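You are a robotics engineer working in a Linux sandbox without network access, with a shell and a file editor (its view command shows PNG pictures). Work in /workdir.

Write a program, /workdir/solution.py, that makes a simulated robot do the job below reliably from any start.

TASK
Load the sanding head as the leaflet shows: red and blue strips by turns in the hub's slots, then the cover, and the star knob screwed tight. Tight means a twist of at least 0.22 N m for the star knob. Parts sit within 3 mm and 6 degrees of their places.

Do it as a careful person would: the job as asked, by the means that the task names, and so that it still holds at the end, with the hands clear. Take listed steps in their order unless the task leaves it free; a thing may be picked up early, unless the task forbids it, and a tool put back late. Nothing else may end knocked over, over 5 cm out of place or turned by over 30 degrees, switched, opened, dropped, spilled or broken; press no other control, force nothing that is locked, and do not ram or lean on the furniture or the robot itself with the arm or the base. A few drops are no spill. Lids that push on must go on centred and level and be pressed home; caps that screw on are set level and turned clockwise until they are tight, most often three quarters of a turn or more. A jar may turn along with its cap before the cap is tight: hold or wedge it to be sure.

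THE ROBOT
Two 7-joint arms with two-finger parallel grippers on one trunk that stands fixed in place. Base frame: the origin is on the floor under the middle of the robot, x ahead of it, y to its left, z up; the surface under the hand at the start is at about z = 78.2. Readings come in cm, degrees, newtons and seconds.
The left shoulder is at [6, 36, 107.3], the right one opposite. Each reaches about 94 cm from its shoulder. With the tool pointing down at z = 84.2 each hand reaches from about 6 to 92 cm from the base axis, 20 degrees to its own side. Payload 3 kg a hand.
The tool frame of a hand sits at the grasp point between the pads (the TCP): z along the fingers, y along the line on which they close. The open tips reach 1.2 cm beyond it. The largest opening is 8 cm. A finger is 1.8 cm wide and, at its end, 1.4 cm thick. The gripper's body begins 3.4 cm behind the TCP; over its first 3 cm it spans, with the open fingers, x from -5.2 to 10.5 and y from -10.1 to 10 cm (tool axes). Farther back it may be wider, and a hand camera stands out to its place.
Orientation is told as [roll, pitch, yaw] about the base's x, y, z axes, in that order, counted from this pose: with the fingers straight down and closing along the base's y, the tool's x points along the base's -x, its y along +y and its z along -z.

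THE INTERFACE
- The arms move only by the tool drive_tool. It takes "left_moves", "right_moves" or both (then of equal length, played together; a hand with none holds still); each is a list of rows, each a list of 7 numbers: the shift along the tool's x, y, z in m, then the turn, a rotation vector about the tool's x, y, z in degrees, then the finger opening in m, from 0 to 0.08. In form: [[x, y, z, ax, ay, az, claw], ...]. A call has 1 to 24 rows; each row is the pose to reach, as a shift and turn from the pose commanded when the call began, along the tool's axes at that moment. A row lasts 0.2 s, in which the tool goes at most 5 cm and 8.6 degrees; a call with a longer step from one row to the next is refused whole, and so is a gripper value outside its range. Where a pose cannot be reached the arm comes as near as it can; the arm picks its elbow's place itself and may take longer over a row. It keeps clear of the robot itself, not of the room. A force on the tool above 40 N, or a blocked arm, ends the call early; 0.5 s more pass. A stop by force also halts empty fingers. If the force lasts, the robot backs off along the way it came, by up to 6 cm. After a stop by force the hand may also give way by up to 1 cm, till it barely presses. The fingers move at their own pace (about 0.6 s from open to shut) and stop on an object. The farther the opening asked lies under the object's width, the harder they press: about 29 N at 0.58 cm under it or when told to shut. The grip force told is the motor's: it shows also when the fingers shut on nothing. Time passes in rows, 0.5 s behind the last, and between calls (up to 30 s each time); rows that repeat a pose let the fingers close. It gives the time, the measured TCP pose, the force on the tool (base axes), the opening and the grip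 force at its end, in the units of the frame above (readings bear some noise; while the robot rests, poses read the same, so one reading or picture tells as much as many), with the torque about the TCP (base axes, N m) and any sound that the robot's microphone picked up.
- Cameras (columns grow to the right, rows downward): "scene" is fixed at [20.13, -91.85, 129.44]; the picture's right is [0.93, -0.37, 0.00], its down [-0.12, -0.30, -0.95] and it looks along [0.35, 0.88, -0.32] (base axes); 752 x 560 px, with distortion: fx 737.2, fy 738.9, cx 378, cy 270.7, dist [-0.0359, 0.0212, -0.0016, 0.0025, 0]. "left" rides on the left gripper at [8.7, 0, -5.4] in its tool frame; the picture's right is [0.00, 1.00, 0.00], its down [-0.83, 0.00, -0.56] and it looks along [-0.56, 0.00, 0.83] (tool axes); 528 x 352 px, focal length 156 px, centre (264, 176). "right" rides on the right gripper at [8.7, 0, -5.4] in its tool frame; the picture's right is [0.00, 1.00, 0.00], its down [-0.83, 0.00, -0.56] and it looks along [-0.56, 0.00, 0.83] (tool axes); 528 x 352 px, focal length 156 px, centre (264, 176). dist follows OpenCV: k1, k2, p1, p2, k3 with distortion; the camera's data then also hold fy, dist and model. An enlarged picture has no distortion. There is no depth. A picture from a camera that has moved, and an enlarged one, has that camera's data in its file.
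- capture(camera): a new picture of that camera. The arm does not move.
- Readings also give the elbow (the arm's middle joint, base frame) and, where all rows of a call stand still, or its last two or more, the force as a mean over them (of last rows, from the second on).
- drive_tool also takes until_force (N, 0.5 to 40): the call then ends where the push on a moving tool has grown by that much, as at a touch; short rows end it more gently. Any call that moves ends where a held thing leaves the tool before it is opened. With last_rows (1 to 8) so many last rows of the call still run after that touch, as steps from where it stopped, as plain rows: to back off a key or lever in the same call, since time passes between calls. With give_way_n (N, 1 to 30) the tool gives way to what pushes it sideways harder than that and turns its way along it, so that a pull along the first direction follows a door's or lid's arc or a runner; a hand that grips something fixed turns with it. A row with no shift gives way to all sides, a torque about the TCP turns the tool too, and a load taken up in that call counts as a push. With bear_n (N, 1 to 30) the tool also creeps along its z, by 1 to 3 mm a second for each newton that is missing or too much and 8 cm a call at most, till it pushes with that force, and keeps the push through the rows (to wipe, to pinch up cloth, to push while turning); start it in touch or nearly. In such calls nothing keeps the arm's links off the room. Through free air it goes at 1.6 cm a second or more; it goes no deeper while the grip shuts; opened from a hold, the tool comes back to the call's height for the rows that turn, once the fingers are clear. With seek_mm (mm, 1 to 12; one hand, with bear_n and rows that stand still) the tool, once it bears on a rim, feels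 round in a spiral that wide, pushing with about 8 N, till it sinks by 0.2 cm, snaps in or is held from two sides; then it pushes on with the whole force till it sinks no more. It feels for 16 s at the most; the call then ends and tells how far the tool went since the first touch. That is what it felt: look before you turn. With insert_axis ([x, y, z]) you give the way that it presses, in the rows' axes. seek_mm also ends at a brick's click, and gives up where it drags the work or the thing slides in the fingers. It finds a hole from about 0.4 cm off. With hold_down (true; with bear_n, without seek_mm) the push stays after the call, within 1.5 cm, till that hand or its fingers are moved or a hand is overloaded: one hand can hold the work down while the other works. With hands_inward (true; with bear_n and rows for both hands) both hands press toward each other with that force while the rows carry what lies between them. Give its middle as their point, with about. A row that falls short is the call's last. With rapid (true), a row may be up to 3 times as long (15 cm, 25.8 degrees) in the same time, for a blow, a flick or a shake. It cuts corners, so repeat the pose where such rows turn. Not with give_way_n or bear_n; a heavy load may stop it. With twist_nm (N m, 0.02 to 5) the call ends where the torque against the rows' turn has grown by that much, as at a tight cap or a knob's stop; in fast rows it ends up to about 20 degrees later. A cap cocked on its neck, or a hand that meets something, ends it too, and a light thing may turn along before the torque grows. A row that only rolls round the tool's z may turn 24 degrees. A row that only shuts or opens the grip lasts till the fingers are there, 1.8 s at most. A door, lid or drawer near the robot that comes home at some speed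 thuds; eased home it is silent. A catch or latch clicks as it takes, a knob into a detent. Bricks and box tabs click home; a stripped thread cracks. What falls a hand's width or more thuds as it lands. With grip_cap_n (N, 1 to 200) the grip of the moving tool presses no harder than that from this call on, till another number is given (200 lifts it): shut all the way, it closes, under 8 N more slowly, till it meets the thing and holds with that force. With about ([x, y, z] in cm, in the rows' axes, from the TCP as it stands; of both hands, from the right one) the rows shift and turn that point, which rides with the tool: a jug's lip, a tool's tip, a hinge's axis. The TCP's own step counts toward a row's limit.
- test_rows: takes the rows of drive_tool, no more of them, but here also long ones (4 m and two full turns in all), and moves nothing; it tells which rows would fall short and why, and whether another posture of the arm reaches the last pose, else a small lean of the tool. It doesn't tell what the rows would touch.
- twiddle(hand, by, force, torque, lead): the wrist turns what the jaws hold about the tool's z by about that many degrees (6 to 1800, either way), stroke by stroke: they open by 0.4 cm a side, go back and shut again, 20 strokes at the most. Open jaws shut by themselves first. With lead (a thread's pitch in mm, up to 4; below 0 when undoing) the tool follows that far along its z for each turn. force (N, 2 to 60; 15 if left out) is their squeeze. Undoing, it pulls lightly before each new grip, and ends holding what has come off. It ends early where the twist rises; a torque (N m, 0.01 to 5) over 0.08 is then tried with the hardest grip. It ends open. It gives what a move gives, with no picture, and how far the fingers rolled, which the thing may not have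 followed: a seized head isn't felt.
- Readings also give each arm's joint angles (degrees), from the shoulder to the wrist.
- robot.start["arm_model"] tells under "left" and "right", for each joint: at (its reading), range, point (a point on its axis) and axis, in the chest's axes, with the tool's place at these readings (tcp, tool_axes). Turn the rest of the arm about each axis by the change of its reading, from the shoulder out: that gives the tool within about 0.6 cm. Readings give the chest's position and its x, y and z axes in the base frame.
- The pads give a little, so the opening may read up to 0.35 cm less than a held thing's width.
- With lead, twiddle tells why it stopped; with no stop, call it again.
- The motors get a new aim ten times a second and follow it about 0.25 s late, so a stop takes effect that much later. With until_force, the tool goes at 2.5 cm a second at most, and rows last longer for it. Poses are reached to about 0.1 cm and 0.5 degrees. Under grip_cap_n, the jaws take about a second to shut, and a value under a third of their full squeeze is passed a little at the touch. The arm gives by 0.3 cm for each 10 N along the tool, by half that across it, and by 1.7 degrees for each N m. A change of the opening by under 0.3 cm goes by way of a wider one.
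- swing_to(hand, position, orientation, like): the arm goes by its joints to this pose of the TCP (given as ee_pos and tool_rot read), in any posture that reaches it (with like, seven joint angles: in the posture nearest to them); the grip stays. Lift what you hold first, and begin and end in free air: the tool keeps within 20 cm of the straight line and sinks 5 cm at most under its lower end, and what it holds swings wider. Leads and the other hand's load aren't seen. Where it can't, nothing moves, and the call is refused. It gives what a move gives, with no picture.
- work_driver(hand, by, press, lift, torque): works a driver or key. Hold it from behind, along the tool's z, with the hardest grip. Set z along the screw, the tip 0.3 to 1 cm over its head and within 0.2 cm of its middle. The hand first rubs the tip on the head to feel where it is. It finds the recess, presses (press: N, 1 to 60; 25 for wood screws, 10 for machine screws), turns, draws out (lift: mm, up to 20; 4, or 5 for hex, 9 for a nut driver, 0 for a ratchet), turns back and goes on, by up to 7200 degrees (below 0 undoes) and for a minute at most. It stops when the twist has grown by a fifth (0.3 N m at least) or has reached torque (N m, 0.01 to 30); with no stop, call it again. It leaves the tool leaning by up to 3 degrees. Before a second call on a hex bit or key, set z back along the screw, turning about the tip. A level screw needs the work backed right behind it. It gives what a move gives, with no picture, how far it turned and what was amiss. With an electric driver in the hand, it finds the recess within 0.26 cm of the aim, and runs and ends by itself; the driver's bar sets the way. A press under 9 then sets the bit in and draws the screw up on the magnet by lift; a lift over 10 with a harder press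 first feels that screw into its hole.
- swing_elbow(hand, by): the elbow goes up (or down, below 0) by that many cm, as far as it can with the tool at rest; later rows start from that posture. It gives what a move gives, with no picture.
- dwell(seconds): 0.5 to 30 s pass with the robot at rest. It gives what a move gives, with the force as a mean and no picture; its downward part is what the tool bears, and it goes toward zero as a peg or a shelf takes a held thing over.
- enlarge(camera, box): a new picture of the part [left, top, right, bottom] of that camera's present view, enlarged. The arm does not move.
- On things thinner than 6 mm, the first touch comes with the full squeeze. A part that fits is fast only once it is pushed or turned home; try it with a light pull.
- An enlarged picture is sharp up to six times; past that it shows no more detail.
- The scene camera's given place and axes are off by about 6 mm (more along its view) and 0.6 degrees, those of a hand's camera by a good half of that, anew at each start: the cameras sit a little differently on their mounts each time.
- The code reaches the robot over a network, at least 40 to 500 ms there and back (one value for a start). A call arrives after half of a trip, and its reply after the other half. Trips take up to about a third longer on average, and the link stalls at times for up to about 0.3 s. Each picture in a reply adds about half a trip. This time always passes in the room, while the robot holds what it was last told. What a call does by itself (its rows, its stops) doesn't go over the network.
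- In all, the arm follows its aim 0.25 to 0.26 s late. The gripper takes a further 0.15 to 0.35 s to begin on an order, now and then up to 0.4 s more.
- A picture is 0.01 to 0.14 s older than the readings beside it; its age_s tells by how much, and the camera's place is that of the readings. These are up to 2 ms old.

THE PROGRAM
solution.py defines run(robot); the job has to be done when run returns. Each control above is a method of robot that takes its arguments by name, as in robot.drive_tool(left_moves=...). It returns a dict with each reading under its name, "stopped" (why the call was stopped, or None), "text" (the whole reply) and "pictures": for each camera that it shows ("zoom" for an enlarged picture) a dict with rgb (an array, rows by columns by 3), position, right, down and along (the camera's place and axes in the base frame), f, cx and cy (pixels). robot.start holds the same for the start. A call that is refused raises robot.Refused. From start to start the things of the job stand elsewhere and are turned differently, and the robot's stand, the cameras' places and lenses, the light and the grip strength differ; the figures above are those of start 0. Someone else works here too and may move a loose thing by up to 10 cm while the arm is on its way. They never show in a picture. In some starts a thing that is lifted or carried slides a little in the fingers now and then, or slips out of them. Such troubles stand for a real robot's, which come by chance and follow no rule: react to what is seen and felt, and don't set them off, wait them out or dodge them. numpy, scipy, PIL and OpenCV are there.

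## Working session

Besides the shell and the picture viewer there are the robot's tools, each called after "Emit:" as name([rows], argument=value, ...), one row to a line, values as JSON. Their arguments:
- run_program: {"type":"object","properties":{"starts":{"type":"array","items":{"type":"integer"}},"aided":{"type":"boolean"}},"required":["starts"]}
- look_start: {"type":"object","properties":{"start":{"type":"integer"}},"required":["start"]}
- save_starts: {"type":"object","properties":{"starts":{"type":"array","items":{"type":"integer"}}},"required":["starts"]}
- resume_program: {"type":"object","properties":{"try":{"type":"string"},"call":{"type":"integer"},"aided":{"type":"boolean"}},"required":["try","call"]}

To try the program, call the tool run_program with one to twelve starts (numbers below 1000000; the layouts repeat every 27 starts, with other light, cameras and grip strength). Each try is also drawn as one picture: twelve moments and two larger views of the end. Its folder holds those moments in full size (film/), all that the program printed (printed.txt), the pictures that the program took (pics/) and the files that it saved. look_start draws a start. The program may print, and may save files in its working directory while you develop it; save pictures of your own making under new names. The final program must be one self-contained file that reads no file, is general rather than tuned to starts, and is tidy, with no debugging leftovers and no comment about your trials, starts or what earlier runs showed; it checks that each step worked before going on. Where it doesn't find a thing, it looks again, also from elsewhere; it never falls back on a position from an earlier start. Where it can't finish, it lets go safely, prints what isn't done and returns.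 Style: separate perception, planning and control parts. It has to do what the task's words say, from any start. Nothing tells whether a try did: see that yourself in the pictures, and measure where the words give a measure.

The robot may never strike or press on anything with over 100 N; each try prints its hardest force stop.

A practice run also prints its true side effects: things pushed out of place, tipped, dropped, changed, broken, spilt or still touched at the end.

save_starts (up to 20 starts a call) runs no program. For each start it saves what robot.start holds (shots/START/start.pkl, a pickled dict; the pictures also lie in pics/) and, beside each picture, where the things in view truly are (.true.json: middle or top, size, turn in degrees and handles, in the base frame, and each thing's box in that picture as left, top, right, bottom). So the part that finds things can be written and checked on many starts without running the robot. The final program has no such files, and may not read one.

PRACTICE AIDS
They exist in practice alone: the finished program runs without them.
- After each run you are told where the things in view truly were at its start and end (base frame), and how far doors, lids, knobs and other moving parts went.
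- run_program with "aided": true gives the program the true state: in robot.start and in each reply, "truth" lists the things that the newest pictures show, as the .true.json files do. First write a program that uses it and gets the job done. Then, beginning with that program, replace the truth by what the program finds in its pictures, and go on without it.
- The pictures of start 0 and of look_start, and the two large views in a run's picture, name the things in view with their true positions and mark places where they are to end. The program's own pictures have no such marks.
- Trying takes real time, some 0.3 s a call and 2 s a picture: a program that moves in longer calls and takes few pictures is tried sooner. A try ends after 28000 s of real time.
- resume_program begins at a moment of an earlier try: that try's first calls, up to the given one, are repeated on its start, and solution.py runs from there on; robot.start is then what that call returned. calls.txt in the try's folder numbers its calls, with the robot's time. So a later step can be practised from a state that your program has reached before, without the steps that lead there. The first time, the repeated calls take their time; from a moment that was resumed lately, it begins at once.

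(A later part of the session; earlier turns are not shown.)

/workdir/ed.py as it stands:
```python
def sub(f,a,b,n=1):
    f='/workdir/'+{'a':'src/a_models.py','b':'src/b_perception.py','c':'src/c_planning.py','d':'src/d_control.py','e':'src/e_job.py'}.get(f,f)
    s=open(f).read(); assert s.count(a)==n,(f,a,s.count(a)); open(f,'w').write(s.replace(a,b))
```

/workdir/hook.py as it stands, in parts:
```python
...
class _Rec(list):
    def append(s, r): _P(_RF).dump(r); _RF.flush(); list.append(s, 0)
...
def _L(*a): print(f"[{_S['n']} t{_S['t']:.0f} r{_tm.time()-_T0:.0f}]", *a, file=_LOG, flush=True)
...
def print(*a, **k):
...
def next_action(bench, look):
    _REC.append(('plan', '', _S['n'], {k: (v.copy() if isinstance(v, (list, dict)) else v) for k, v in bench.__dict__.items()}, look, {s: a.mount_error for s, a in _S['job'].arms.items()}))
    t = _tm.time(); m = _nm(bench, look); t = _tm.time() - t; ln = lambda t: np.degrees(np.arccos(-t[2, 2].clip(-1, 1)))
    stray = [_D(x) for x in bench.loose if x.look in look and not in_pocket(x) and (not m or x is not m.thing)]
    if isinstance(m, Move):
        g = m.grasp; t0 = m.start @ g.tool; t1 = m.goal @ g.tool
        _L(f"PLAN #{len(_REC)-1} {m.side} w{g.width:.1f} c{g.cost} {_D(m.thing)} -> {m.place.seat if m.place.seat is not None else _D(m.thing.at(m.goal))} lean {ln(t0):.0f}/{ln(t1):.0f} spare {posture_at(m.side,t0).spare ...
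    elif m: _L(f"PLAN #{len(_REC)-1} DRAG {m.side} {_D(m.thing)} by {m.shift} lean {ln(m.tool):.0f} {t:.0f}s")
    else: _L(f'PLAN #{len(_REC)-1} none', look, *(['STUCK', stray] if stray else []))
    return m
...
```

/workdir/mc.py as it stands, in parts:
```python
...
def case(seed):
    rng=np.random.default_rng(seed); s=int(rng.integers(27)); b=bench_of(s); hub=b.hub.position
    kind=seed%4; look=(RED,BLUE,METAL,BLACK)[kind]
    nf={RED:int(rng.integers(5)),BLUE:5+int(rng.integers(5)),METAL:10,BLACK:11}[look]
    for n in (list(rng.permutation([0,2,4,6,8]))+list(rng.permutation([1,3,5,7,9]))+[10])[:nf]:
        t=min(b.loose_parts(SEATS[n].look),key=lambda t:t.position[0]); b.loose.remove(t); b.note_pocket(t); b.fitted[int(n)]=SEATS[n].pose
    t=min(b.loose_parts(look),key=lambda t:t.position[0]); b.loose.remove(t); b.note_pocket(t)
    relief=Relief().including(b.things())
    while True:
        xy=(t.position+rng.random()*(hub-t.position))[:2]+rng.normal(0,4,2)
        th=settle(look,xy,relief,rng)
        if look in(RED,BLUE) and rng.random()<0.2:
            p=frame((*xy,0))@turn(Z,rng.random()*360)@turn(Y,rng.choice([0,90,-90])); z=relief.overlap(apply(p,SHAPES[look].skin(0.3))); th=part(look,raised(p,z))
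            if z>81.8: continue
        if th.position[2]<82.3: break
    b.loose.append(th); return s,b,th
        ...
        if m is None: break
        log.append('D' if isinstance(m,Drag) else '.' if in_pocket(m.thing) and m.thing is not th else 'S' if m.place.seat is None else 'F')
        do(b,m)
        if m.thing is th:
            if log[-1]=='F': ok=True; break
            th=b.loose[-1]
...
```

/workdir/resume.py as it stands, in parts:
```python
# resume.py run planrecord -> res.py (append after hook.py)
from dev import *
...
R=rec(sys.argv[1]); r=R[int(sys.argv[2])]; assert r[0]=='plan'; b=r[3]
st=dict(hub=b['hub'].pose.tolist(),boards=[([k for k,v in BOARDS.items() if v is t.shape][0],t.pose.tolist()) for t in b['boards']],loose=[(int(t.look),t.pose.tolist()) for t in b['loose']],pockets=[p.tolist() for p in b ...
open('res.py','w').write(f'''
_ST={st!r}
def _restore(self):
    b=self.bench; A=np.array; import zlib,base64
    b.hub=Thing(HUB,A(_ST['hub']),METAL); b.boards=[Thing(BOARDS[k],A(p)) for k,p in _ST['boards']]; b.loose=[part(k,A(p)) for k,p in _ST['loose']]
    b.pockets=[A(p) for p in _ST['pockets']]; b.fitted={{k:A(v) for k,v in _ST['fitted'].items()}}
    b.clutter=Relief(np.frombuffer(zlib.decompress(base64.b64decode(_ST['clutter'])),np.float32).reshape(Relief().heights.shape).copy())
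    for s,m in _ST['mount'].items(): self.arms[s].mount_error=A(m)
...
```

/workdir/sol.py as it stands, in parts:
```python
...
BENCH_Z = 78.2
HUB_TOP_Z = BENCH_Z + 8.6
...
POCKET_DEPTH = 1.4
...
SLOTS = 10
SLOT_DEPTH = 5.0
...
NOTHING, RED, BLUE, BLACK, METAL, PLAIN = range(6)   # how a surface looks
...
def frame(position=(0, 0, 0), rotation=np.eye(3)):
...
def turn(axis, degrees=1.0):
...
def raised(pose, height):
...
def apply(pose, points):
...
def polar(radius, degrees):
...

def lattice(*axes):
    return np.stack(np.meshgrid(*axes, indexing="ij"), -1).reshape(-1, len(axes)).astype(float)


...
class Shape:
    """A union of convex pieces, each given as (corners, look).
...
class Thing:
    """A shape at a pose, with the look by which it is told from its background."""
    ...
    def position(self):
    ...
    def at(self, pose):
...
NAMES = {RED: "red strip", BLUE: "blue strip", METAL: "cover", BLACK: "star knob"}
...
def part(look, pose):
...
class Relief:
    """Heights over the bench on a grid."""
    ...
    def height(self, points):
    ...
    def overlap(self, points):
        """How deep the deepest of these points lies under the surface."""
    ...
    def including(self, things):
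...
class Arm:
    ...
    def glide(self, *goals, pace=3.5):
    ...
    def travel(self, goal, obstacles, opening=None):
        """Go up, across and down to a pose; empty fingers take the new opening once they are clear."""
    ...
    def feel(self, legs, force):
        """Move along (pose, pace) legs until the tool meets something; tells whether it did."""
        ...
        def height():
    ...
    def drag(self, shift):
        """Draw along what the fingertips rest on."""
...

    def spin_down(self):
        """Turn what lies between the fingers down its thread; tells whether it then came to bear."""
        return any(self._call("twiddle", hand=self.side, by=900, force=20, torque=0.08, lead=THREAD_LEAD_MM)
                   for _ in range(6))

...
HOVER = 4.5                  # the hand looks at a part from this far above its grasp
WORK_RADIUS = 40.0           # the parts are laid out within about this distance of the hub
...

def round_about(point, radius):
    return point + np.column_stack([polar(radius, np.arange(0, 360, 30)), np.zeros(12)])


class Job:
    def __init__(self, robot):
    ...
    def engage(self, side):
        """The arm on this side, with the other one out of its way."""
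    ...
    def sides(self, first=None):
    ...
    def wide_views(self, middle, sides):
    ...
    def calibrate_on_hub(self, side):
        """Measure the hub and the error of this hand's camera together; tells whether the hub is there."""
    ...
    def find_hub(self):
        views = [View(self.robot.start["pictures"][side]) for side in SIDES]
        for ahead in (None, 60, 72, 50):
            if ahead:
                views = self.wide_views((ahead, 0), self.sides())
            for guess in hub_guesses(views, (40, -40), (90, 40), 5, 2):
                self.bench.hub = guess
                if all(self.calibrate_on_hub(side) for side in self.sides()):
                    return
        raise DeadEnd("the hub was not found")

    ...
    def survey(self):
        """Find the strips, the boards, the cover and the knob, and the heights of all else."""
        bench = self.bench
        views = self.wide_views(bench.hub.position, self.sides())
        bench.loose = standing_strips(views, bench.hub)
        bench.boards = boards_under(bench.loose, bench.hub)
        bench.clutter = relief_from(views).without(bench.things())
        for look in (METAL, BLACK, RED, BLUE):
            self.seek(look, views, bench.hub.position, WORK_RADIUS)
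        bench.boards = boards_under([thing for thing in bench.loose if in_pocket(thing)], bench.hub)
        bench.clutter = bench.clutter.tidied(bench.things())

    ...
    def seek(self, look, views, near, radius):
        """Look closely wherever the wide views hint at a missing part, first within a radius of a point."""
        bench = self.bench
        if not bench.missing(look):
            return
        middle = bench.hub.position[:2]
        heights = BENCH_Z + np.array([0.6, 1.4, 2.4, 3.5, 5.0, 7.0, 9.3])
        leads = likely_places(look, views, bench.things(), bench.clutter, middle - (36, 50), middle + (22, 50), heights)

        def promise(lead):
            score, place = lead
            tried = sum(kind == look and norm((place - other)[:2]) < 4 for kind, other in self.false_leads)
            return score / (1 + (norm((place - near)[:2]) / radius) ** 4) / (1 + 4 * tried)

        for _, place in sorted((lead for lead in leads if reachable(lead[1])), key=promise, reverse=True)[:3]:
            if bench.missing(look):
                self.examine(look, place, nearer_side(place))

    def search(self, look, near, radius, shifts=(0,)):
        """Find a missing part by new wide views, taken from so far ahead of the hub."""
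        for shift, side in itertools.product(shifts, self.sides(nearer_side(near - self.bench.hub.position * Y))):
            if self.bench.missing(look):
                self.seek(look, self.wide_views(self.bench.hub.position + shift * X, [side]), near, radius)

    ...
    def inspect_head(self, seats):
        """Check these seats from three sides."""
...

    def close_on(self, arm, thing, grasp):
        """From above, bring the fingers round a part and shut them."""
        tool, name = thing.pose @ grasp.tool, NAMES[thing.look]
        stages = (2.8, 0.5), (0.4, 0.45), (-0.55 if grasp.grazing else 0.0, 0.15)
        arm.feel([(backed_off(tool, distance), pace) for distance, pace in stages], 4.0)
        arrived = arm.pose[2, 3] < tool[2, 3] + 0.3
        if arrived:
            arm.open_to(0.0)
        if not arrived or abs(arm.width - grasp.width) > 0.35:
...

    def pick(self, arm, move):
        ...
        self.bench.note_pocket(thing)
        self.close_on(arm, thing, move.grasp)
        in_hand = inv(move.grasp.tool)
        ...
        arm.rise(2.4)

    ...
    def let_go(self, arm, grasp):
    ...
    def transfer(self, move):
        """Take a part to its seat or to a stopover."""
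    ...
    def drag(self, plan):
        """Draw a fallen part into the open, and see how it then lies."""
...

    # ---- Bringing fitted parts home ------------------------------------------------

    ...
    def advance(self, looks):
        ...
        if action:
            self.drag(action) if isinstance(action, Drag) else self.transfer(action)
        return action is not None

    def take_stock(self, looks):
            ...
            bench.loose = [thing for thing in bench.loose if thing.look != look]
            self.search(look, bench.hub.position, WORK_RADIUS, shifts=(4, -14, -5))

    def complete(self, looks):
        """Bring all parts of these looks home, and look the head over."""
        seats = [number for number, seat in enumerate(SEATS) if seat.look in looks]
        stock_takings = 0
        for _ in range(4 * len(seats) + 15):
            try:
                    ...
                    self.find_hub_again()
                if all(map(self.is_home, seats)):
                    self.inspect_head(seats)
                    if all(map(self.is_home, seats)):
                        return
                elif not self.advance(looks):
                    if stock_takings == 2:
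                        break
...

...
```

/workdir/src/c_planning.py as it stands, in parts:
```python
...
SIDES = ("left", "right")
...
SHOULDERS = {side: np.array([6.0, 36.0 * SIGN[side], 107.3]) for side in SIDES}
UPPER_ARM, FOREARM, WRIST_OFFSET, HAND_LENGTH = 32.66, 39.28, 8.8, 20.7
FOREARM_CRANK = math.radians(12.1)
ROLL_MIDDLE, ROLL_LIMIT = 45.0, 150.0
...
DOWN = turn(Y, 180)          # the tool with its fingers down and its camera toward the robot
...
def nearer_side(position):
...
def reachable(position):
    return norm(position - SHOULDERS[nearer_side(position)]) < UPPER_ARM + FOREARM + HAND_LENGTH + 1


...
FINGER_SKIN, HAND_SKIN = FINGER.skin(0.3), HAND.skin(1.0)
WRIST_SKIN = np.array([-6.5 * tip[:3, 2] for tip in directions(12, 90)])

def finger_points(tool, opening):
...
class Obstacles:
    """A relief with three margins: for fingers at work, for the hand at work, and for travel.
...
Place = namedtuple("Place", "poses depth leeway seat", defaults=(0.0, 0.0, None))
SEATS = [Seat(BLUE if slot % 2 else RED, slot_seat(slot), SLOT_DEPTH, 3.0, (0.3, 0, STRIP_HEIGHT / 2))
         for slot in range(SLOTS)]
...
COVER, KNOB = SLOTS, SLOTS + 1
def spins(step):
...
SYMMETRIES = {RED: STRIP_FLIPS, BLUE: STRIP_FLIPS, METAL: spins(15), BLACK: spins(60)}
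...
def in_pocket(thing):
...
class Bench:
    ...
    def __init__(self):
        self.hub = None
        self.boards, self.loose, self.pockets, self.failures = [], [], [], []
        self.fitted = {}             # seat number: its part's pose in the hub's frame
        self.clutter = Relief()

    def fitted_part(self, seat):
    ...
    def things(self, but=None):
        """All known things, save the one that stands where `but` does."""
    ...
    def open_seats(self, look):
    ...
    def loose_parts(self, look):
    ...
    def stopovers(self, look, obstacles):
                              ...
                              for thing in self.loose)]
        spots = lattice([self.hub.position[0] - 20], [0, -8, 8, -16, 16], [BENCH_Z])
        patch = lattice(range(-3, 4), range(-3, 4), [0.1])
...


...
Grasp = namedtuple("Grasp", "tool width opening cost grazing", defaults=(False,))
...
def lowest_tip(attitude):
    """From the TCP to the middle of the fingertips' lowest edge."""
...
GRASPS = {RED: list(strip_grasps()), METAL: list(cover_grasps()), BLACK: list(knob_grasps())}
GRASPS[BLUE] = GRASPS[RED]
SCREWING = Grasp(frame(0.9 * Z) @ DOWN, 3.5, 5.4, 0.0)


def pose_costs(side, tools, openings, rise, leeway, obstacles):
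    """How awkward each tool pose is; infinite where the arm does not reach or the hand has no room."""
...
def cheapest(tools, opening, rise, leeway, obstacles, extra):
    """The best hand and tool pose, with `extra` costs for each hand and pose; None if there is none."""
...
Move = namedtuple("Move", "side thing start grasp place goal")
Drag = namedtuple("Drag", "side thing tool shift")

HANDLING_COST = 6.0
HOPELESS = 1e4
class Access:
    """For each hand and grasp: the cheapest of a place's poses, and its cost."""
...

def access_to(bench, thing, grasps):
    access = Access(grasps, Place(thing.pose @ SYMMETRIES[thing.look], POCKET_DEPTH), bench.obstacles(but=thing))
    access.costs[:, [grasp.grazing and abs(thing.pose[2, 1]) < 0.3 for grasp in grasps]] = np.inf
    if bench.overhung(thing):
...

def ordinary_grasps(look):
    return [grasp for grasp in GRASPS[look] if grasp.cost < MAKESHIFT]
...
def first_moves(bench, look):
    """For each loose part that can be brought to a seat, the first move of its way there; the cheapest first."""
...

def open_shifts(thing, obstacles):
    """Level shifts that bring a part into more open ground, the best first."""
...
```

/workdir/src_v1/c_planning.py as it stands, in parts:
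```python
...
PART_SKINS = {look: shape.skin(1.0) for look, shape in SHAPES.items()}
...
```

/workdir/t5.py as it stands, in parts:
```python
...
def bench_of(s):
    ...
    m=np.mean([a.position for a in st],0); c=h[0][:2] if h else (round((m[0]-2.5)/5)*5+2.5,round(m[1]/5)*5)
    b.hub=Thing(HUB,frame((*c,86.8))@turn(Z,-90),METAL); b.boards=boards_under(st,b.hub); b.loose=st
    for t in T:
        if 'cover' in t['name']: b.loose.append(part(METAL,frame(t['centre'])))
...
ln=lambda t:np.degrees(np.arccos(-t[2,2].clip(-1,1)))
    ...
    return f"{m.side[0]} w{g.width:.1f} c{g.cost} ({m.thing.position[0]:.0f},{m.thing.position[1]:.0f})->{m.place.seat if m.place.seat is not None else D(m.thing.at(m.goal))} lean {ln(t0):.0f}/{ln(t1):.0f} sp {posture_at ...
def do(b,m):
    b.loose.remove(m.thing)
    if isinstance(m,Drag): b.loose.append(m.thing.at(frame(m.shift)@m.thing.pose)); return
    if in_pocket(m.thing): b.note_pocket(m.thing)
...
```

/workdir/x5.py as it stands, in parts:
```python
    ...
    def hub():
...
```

View /workdir/runs/020_start48/ortho.png

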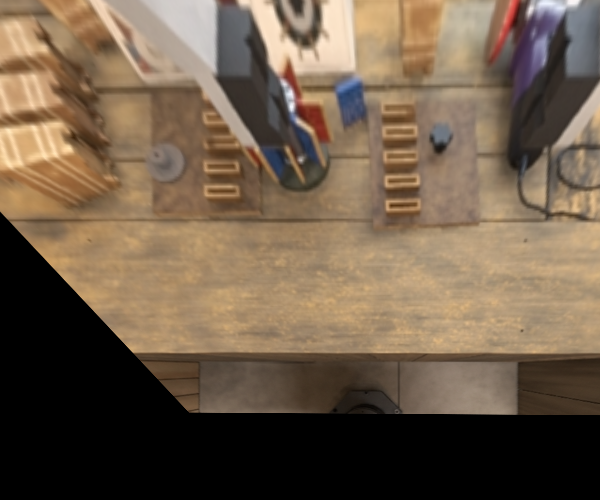

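```bash
cd /workdir && python - <<'E'
from ed import sub
s=open('src/c_planning.py').read(); i=s.index('def open_shifts')
s=s[:i]+'''def helpful_shifts(bench, thing):
    """Level shifts that bring a part to where it can be taken up, or else into more open ground; the best first."""
    obstacles = bench.obstacles(but=thing)
    crowding = Relief(cv2.GaussianBlur(np.minimum(obstacles.wide.heights, HUB_TOP_Z), (0, 0), 4.5 / Relief.CELL))
    body = apply(thing.pose, 0.8 * PART_SKINS[thing.look])
    ground = bench.clutter.including([bench.hub] + bench.boards + [t for t in bench.loose if t is not thing])

    def blocked(shift):
        return np.mean(ground.height(body + shift) > body[:, 2] + 0.35)

    def awkwardness(shift):
        place = thing.position + shift
        stretch = norm(place - SHOULDERS[nearer_side(place)]) - 0.9 * FULL_REACH
        return crowding.height(place) + 0.04 * place[0] + max(0.0, stretch)

    shifts = [np.r_[polar(length, angle), 0] for length in (2.5, 5.0) for angle in range(0, 360, 15)]
    free = [shift for shift in shifts if max(blocked(share * shift) for share in (0.3, 0.6, 1)) < blocked(0) + 0.02]
    free.sort(key=awkwardness)
    yield from (shift for shift in free if graspable(bench, thing.at(frame(shift) @ thing.pose), obstacles))
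    yield from (shift for shift in free if awkwardness(shift) < awkwardness(0) - 0.02)


def drag_clear(bench, thing):
    """A way to draw a part that cannot be taken up into the open, with shut fingers pressed on it; or None."""
    obstacles, top = bench.obstacles(but=thing), Relief().including([thing])
    spots = thing.position + lattice((-1.7, 0, 1.7), (-1.7, 0, 1.7), [0])
    tools = [frame(spot - lowest_tip(attitude)) @ attitude for spot in spots[top.height(spots) > BENCH_Z + 0.1]
             for attitude in (spin @ turn(Y, lean) @ DOWN for spin in spins(15) for lean in range(-60, 61, 10))]
    if not tools:
        return None
    tools = np.array([raised(tool, top.overlap(finger_points(tool, 0.0))) for tool in tools])
    off_centre = norm(tools[:, :2] @ (0, 0, 1.17, 1) - thing.position[:2], axis=1) / 2

    def costs_at(side, poses):
        return pose_costs(side, poses, np.zeros(len(poses)), 2.0, 0.0, obstacles)

    at_start = {side: costs_at(side, tools) + off_centre for side in SIDES}
    for shift in helpful_shifts(bench, thing) if np.isfinite(list(at_start.values())).any() else ():
        options = []
        for side, costs in at_start.items():
            best = np.argsort(costs)[:min(150, np.isfinite(costs).sum())]
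            along = sum(costs_at(side, frame(share * shift) @ tools[best]) for share in (0.25, 0.5, 0.75, 1))
            options += [(cost, side, k) for cost, k in zip(costs[best] + along / 4, best) if np.isfinite(cost)]
        if options:
            _, side, k = min(options)
            return Drag(side, thing, tools[k], shift)
    return None


def carry_head(bench, goal):
    """A way to carry the head, by its stud or by the knob, just over the bench to a new position; or None."""
    if KNOB in bench.fitted:
        handles, grasp = bench.fitted_part(KNOB).pose @ SYMMETRIES[BLACK], SCREWING
    elif COVER not in bench.fitted:
        handles, grasp = bench.hub.pose @ spins(15), BY_STUD
    else:
        return None
    shift = goal - bench.hub.position
    obstacles = Obstacles(bench.clutter.including(bench.boards + bench.loose), bench.failures)
    underside = bench.hub.position + HEAD_UNDERSIDE
    leading = underside[HEAD_UNDERSIDE @ shift > 0]
    stations = [underside + shift + 0.2 * Z] + [leading + share * shift + Z for share in np.linspace(0.1, 1, 10)]
    if obstacles.near.overlap(np.concatenate(stations)) > 0:
        return None
    tools = np.concatenate([handles @ grasp.tool @ turn(Y, lean) for lean in range(-20, 21, 10)])
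    at_goal = np.array([pose_costs(side, frame(shift) @ tools, [grasp.opening] * len(tools), 4.5, 0.0, obstacles)
                        for side in SIDES])
    way = cheapest(tools, grasp.opening, 4.5, 0.0, obstacles, at_goal)
    return way and Carry(*way, grasp, shift)


def make_room(bench, thing):
    """A way to carry the head away from a part that it shuts in; or None."""
    def distance(position):
        return norm((position - thing.position)[:2])

    goals = [bench.middle + np.r_[polar(length, angle), 0] for length in (5, 10, 15) for angle in range(0, 360, 10)]
    goals = sorted((goal for goal in goals if distance(goal) > distance(bench.hub.position) + 3), key=distance)
    carry = next(filter(None, (carry_head(bench, goal) for goal in reversed(goals))), None)
    if carry:
        later = copy.copy(bench)
        later.hub = bench.hub.at(frame(carry.shift) @ bench.hub.pose)
        if any(first_moves(later, thing.look)) or drag_clear(later, thing):
            return carry
    return None


def soon_shut_in(bench, thing):
    """Whether no hand could take a part up any more once the slots are filled."""
    later = copy.copy(bench)
    later.fitted = {slot: SEATS[slot].pose for slot in range(SLOTS)}
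    return np.isinf(access_to(later, thing, ordinary_grasps(thing.look)).costs).all()


def next_action(bench, looks):
    """What to do next for the loose parts of these looks, or None.

    The looks take their turns in order, but parts that have fallen or would be shut in go first, while there is room.
    """
    looks = [look for look in looks if bench.open_seats(look) and bench.loose_parts(look)]
    moves = {look: {move.thing: move for move in first_moves(bench, look)} for look in looks}

    def options():
        for thing in itertools.chain(*map(bench.loose_parts, looks)):
            if not in_pocket(thing):
                yield moves[thing.look].get(thing) or drag_clear(bench, thing)
            elif soon_shut_in(bench, thing):
                yield moves[thing.look].get(thing)
        for look in looks:
            yield from moves[look].values()
            yield from (make_room(bench, thing) for thing in bench.loose_parts(look) if not in_pocket(thing))

    return next(filter(None, options()), None)
'''
open('src/c_planning.py','w').write(s)
sub('c','''Drag = namedtuple("Drag", "side thing tool shift")
''','''Drag = namedtuple("Drag", "side thing tool shift")
Carry = namedtuple("Carry", "side tool grasp shift")
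''')
sub('c','''def access_to(bench, thing, grasps):
    access = Access(grasps, Place(thing.pose @ SYMMETRIES[thing.look], POCKET_DEPTH), bench.obstacles(but=thing))
''','''def access_to(bench, thing, grasps, obstacles=None):
    place = Place(thing.pose @ SYMMETRIES[thing.look], POCKET_DEPTH)
    access = Access(grasps, place, obstacles or bench.obstacles(but=thing))
''')
sub('c','''def ordinary_grasps(look):''','''def graspable(bench, thing, obstacles):
    return np.isfinite(access_to(bench, thing, GRASPS[thing.look], obstacles).costs).any()


def ordinary_grasps(look):''')
sub('c','''SCREWING = Grasp(frame(0.9 * Z) @ DOWN, 3.5, 5.4, 0.0)
''','''SCREWING = Grasp(frame(0.9 * Z) @ DOWN, 3.5, 5.4, 0.0)
BY_STUD = Grasp(frame(1.65 * Z) @ DOWN, 0.8, 3.0, 0.0)       # in the hub's frame
''')
sub('c','''FOREARM_CRANK =''','''FULL_REACH = UPPER_ARM + FOREARM + HAND_LENGTH + 1
FOREARM_CRANK =''')
sub('c','< UPPER_ARM + FOREARM + HAND_LENGTH + 1','< FULL_REACH')
sub('c','''WRIST_SKIN =''','''HEAD_UNDERSIDE = np.concatenate([round_about(-SLOT_DEPTH * Z, 8.0), round_about((BENCH_Z - HUB_TOP_Z) * Z, 6.0)])
WRIST_SKIN =''')
sub('e','''def round_about(point, radius):
    return point + np.column_stack([polar(radius, np.arange(0, 360, 30)), np.zeros(12)])


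''','')
sub('a','''def lattice(*axes):''','''def round_about(point, radius):
    return point + np.column_stack([polar(radius, np.arange(0, 360, 10)), np.zeros(36)])


def lattice(*axes):''')
sub('c','''        self.hub = None
''','''        self.hub = None
        self.middle = None           # where the hub was found
''')
sub('c','''        spots = lattice([self.hub.position[0] - 20], [0, -8, 8, -16, 16], [BENCH_Z])''','''        spots = lattice(self.middle[0] - (20, 25), [0, -8, 8, -16, 16], [BENCH_Z])''')
sub('e','''                if all(self.calibrate_on_hub(side) for side in self.sides()):
''','''                if all(self.calibrate_on_hub(side) for side in self.sides()):
                    self.bench.middle = self.bench.hub.position
''')
sub('e','views = self.wide_views(bench.hub.position, self.sides())','views = self.wide_views(bench.middle, self.sides())')
sub('e','self.seek(look, views, bench.hub.position, WORK_RADIUS)','self.seek(look, views, bench.middle, WORK_RADIUS)')
sub('e','middle = bench.hub.position[:2]\n','middle = bench.middle[:2]\n')
sub('e','near - self.bench.hub.position * Y','near - self.bench.middle * Y')
sub('e','self.wide_views(self.bench.hub.position + shift * X','self.wide_views(self.bench.middle + shift * X')
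sub('e','self.search(look, bench.hub.position, WORK','self.search(look, bench.middle, WORK')
sub('e','''    # ---- Bringing fitted parts home ---''','''    def carry(self, plan):
        """Lift the head just off the bench and set it down elsewhere."""
        bench, arm = self.bench, self.engage(plan.side)
        bench.failures.append(plan.tool)
        arm.travel(raised(plan.tool, HOVER), bench.obstacles(), plan.grasp.opening)
        self.close_on(arm, plan.tool, plan.grasp, "head")
        try:
            arm.carry(plan.shift)
        finally:
            bench.hub = bench.hub.at(frame((arm.pose - plan.tool)[:3, 3] * (1, 1, 0)) @ bench.hub.pose)
            self.let_go(arm, plan.grasp)
            self.inspect_head(list(bench.fitted))

    # ---- Bringing fitted parts home ---''')
sub('e','''    def close_on(self, arm, thing, grasp):
        """From above, bring the fingers round a part and shut them."""
        tool, name = thing.pose @ grasp.tool, NAMES[thing.look]
''','''    def close_on(self, arm, tool, grasp, name):
        """From above, bring the fingers round a part and shut them."""
''')
sub('e','self.close_on(arm, thing, move.grasp)','self.close_on(arm, thing.pose @ move.grasp.tool, move.grasp, NAMES[thing.look])')
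sub('e','''            self.drag(action) if isinstance(action, Drag) else self.transfer(action)
''','''            {Move: self.transfer, Drag: self.drag, Carry: self.carry}[type(action)](action)
''')
sub('d','''    def spin_down(self):''','''    def carry(self, shift):
        """Lift something heavy a little, move it and set it down."""
        goal = frame(shift) @ self.pose
        self.glide(raised(self.pose, 2.2), pace=0.3)
        self.glide(raised(goal, 1.2), pace=0.8)
        self.feel([(raised(goal, -1.0), 0.2)], 18.0)

    def spin_down(self):''')
sub('e','''        stock_takings = 0
''','''        stock_takings = returns = 0
''')
sub('e','''                if all(map(self.is_home, seats)):
                    self.inspect_head(seats)
                    if all''','''                if all(map(self.is_home, seats)):
                    returns += 1
                    if returns <= 3:
                        self.return_head()
                    self.inspect_head(seats)
                    if all''')
sub('e','''    def complete(self, looks):''','''    def return_head(self):
        """Put the head back where it stood, if it was carried aside and has a handle."""
        bench = self.bench
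        plan = norm(bench.hub.position - bench.middle) > 2.5 and carry_head(bench, bench.middle)
        if plan:
            self.carry(plan)

    def complete(self, looks):''')
sub('hook.py',"(not m or x is not m.thing)","x is not getattr(m, 'thing', None)")
sub('hook.py',"    elif m: _L(","    elif isinstance(m, Carry): _L(f'PLAN #{len(_REC)-1} CARRY', m.side, m.shift, ln(m.tool), f'{t:.0f}s', stray)\n    elif m: _L(")
sub('t5.py',"def do(b,m):\n","def do(b,m):\n    if isinstance(m,Carry): b.hub=b.hub.at(frame(m.shift)@b.hub.pose); return\n")
sub('t5.py',"b.loose=st\n","b.loose=st; b.middle=b.hub.position\n    b.clutter=Relief().including([Thing(Shape([],[(lattice((17.5,30),(-12,30),[-8.6]).tolist()+lattice((25,30),(-12,30),[18]).tolist(),PLAIN)]),frame(b.middle))])\n")
sub('mc.py',"log.append('D' if","log.append('C' if isinstance(m,Carry) else 'D' if")
sub('mc.py',"if m.thing is th:\n","if getattr(m,'thing',0) is th:\n")
sub('mc.py',"relief=Relief().including(b.things())","relief=b.clutter.including(b.things())")
sub('resume.py',"st=dict(hub=","st=dict(middle=b.get('middle',b['hub'].position).tolist(),hub=")
sub('resume.py',"    b.pockets=[","    b.middle=A(_ST['middle']); b.pockets=[")
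E
./build.sh hook.py; cat > t9.py <<'E'
from mc import *
th=part(BLACK,frame((71.7,-23.78,80.39))@turn(Z,20)@turn(X,180)); top=Relief().including([th]); print(top.height(th.position+lattice((-1.7,0,1.7),(-1.7,0,1.7),[0])))
E
python t9.py; (timeout 550 python mc.py $(seq 0 79) > p1.txt 2>&1 &) ; timeout 550 python mc.py $(seq 80 159) > p2.txt 2>&1; sleep 5; cat p1.txt p2.txt | awk '{print $2,$3}' | tr -d . | sort | uniq -c | tr '\n' ';' | tr -s ' '; echo; grep -h FAIL p1.txt p2.txt
```

```text
[78.2  80.24 78.2  80.24 81.69 80.24 78.2  78.2  78.2 ]
 1 FAIL ; 1 FAIL DDDDDDDDDDD; 1 FAIL DDDDDDDDDDDD; 2 FAIL start; 1 ok CDSF; 2 ok CF; 1 ok DCF; 1 ok DDDDF; 3 ok DDDF; 10 ok DF; 23 ok DSF; 2 ok DSSF; 58 ok F; 38 ok SF; 2 ok SSF;
3 FAIL  start 21 [77.5  0. ] star [91.2 -6.4 79.7] up [0.  0.8 0.5] end [91.2 -6.4 79.7]
11 FAIL DDDDDDDDDDD start 3 [77.5  0. ] star [ 71.7 -23.8  80.4] up [ 0. -0. -1.] end [ 17.5 -27.6  80.4]
59 FAIL  start 21 [77.5  0. ] star [86.2  0.3 79.7] up [0.7 0.4 0.5] end [86.2  0.3 79.7]
69 FAIL . start 1 [ 77.5 -10. ] blue [ 81.5 -19.8  81.6] up [0. 0. 1.] end [ 81.5 -19.8  81.6]
127 FAIL DDDDDDDDDDDD start 13 [67.5  0. ] star [ 66.6 -20.8  80.4] up [-0. -0. -1.] end [ 16.3 -37.8  80.4]
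```

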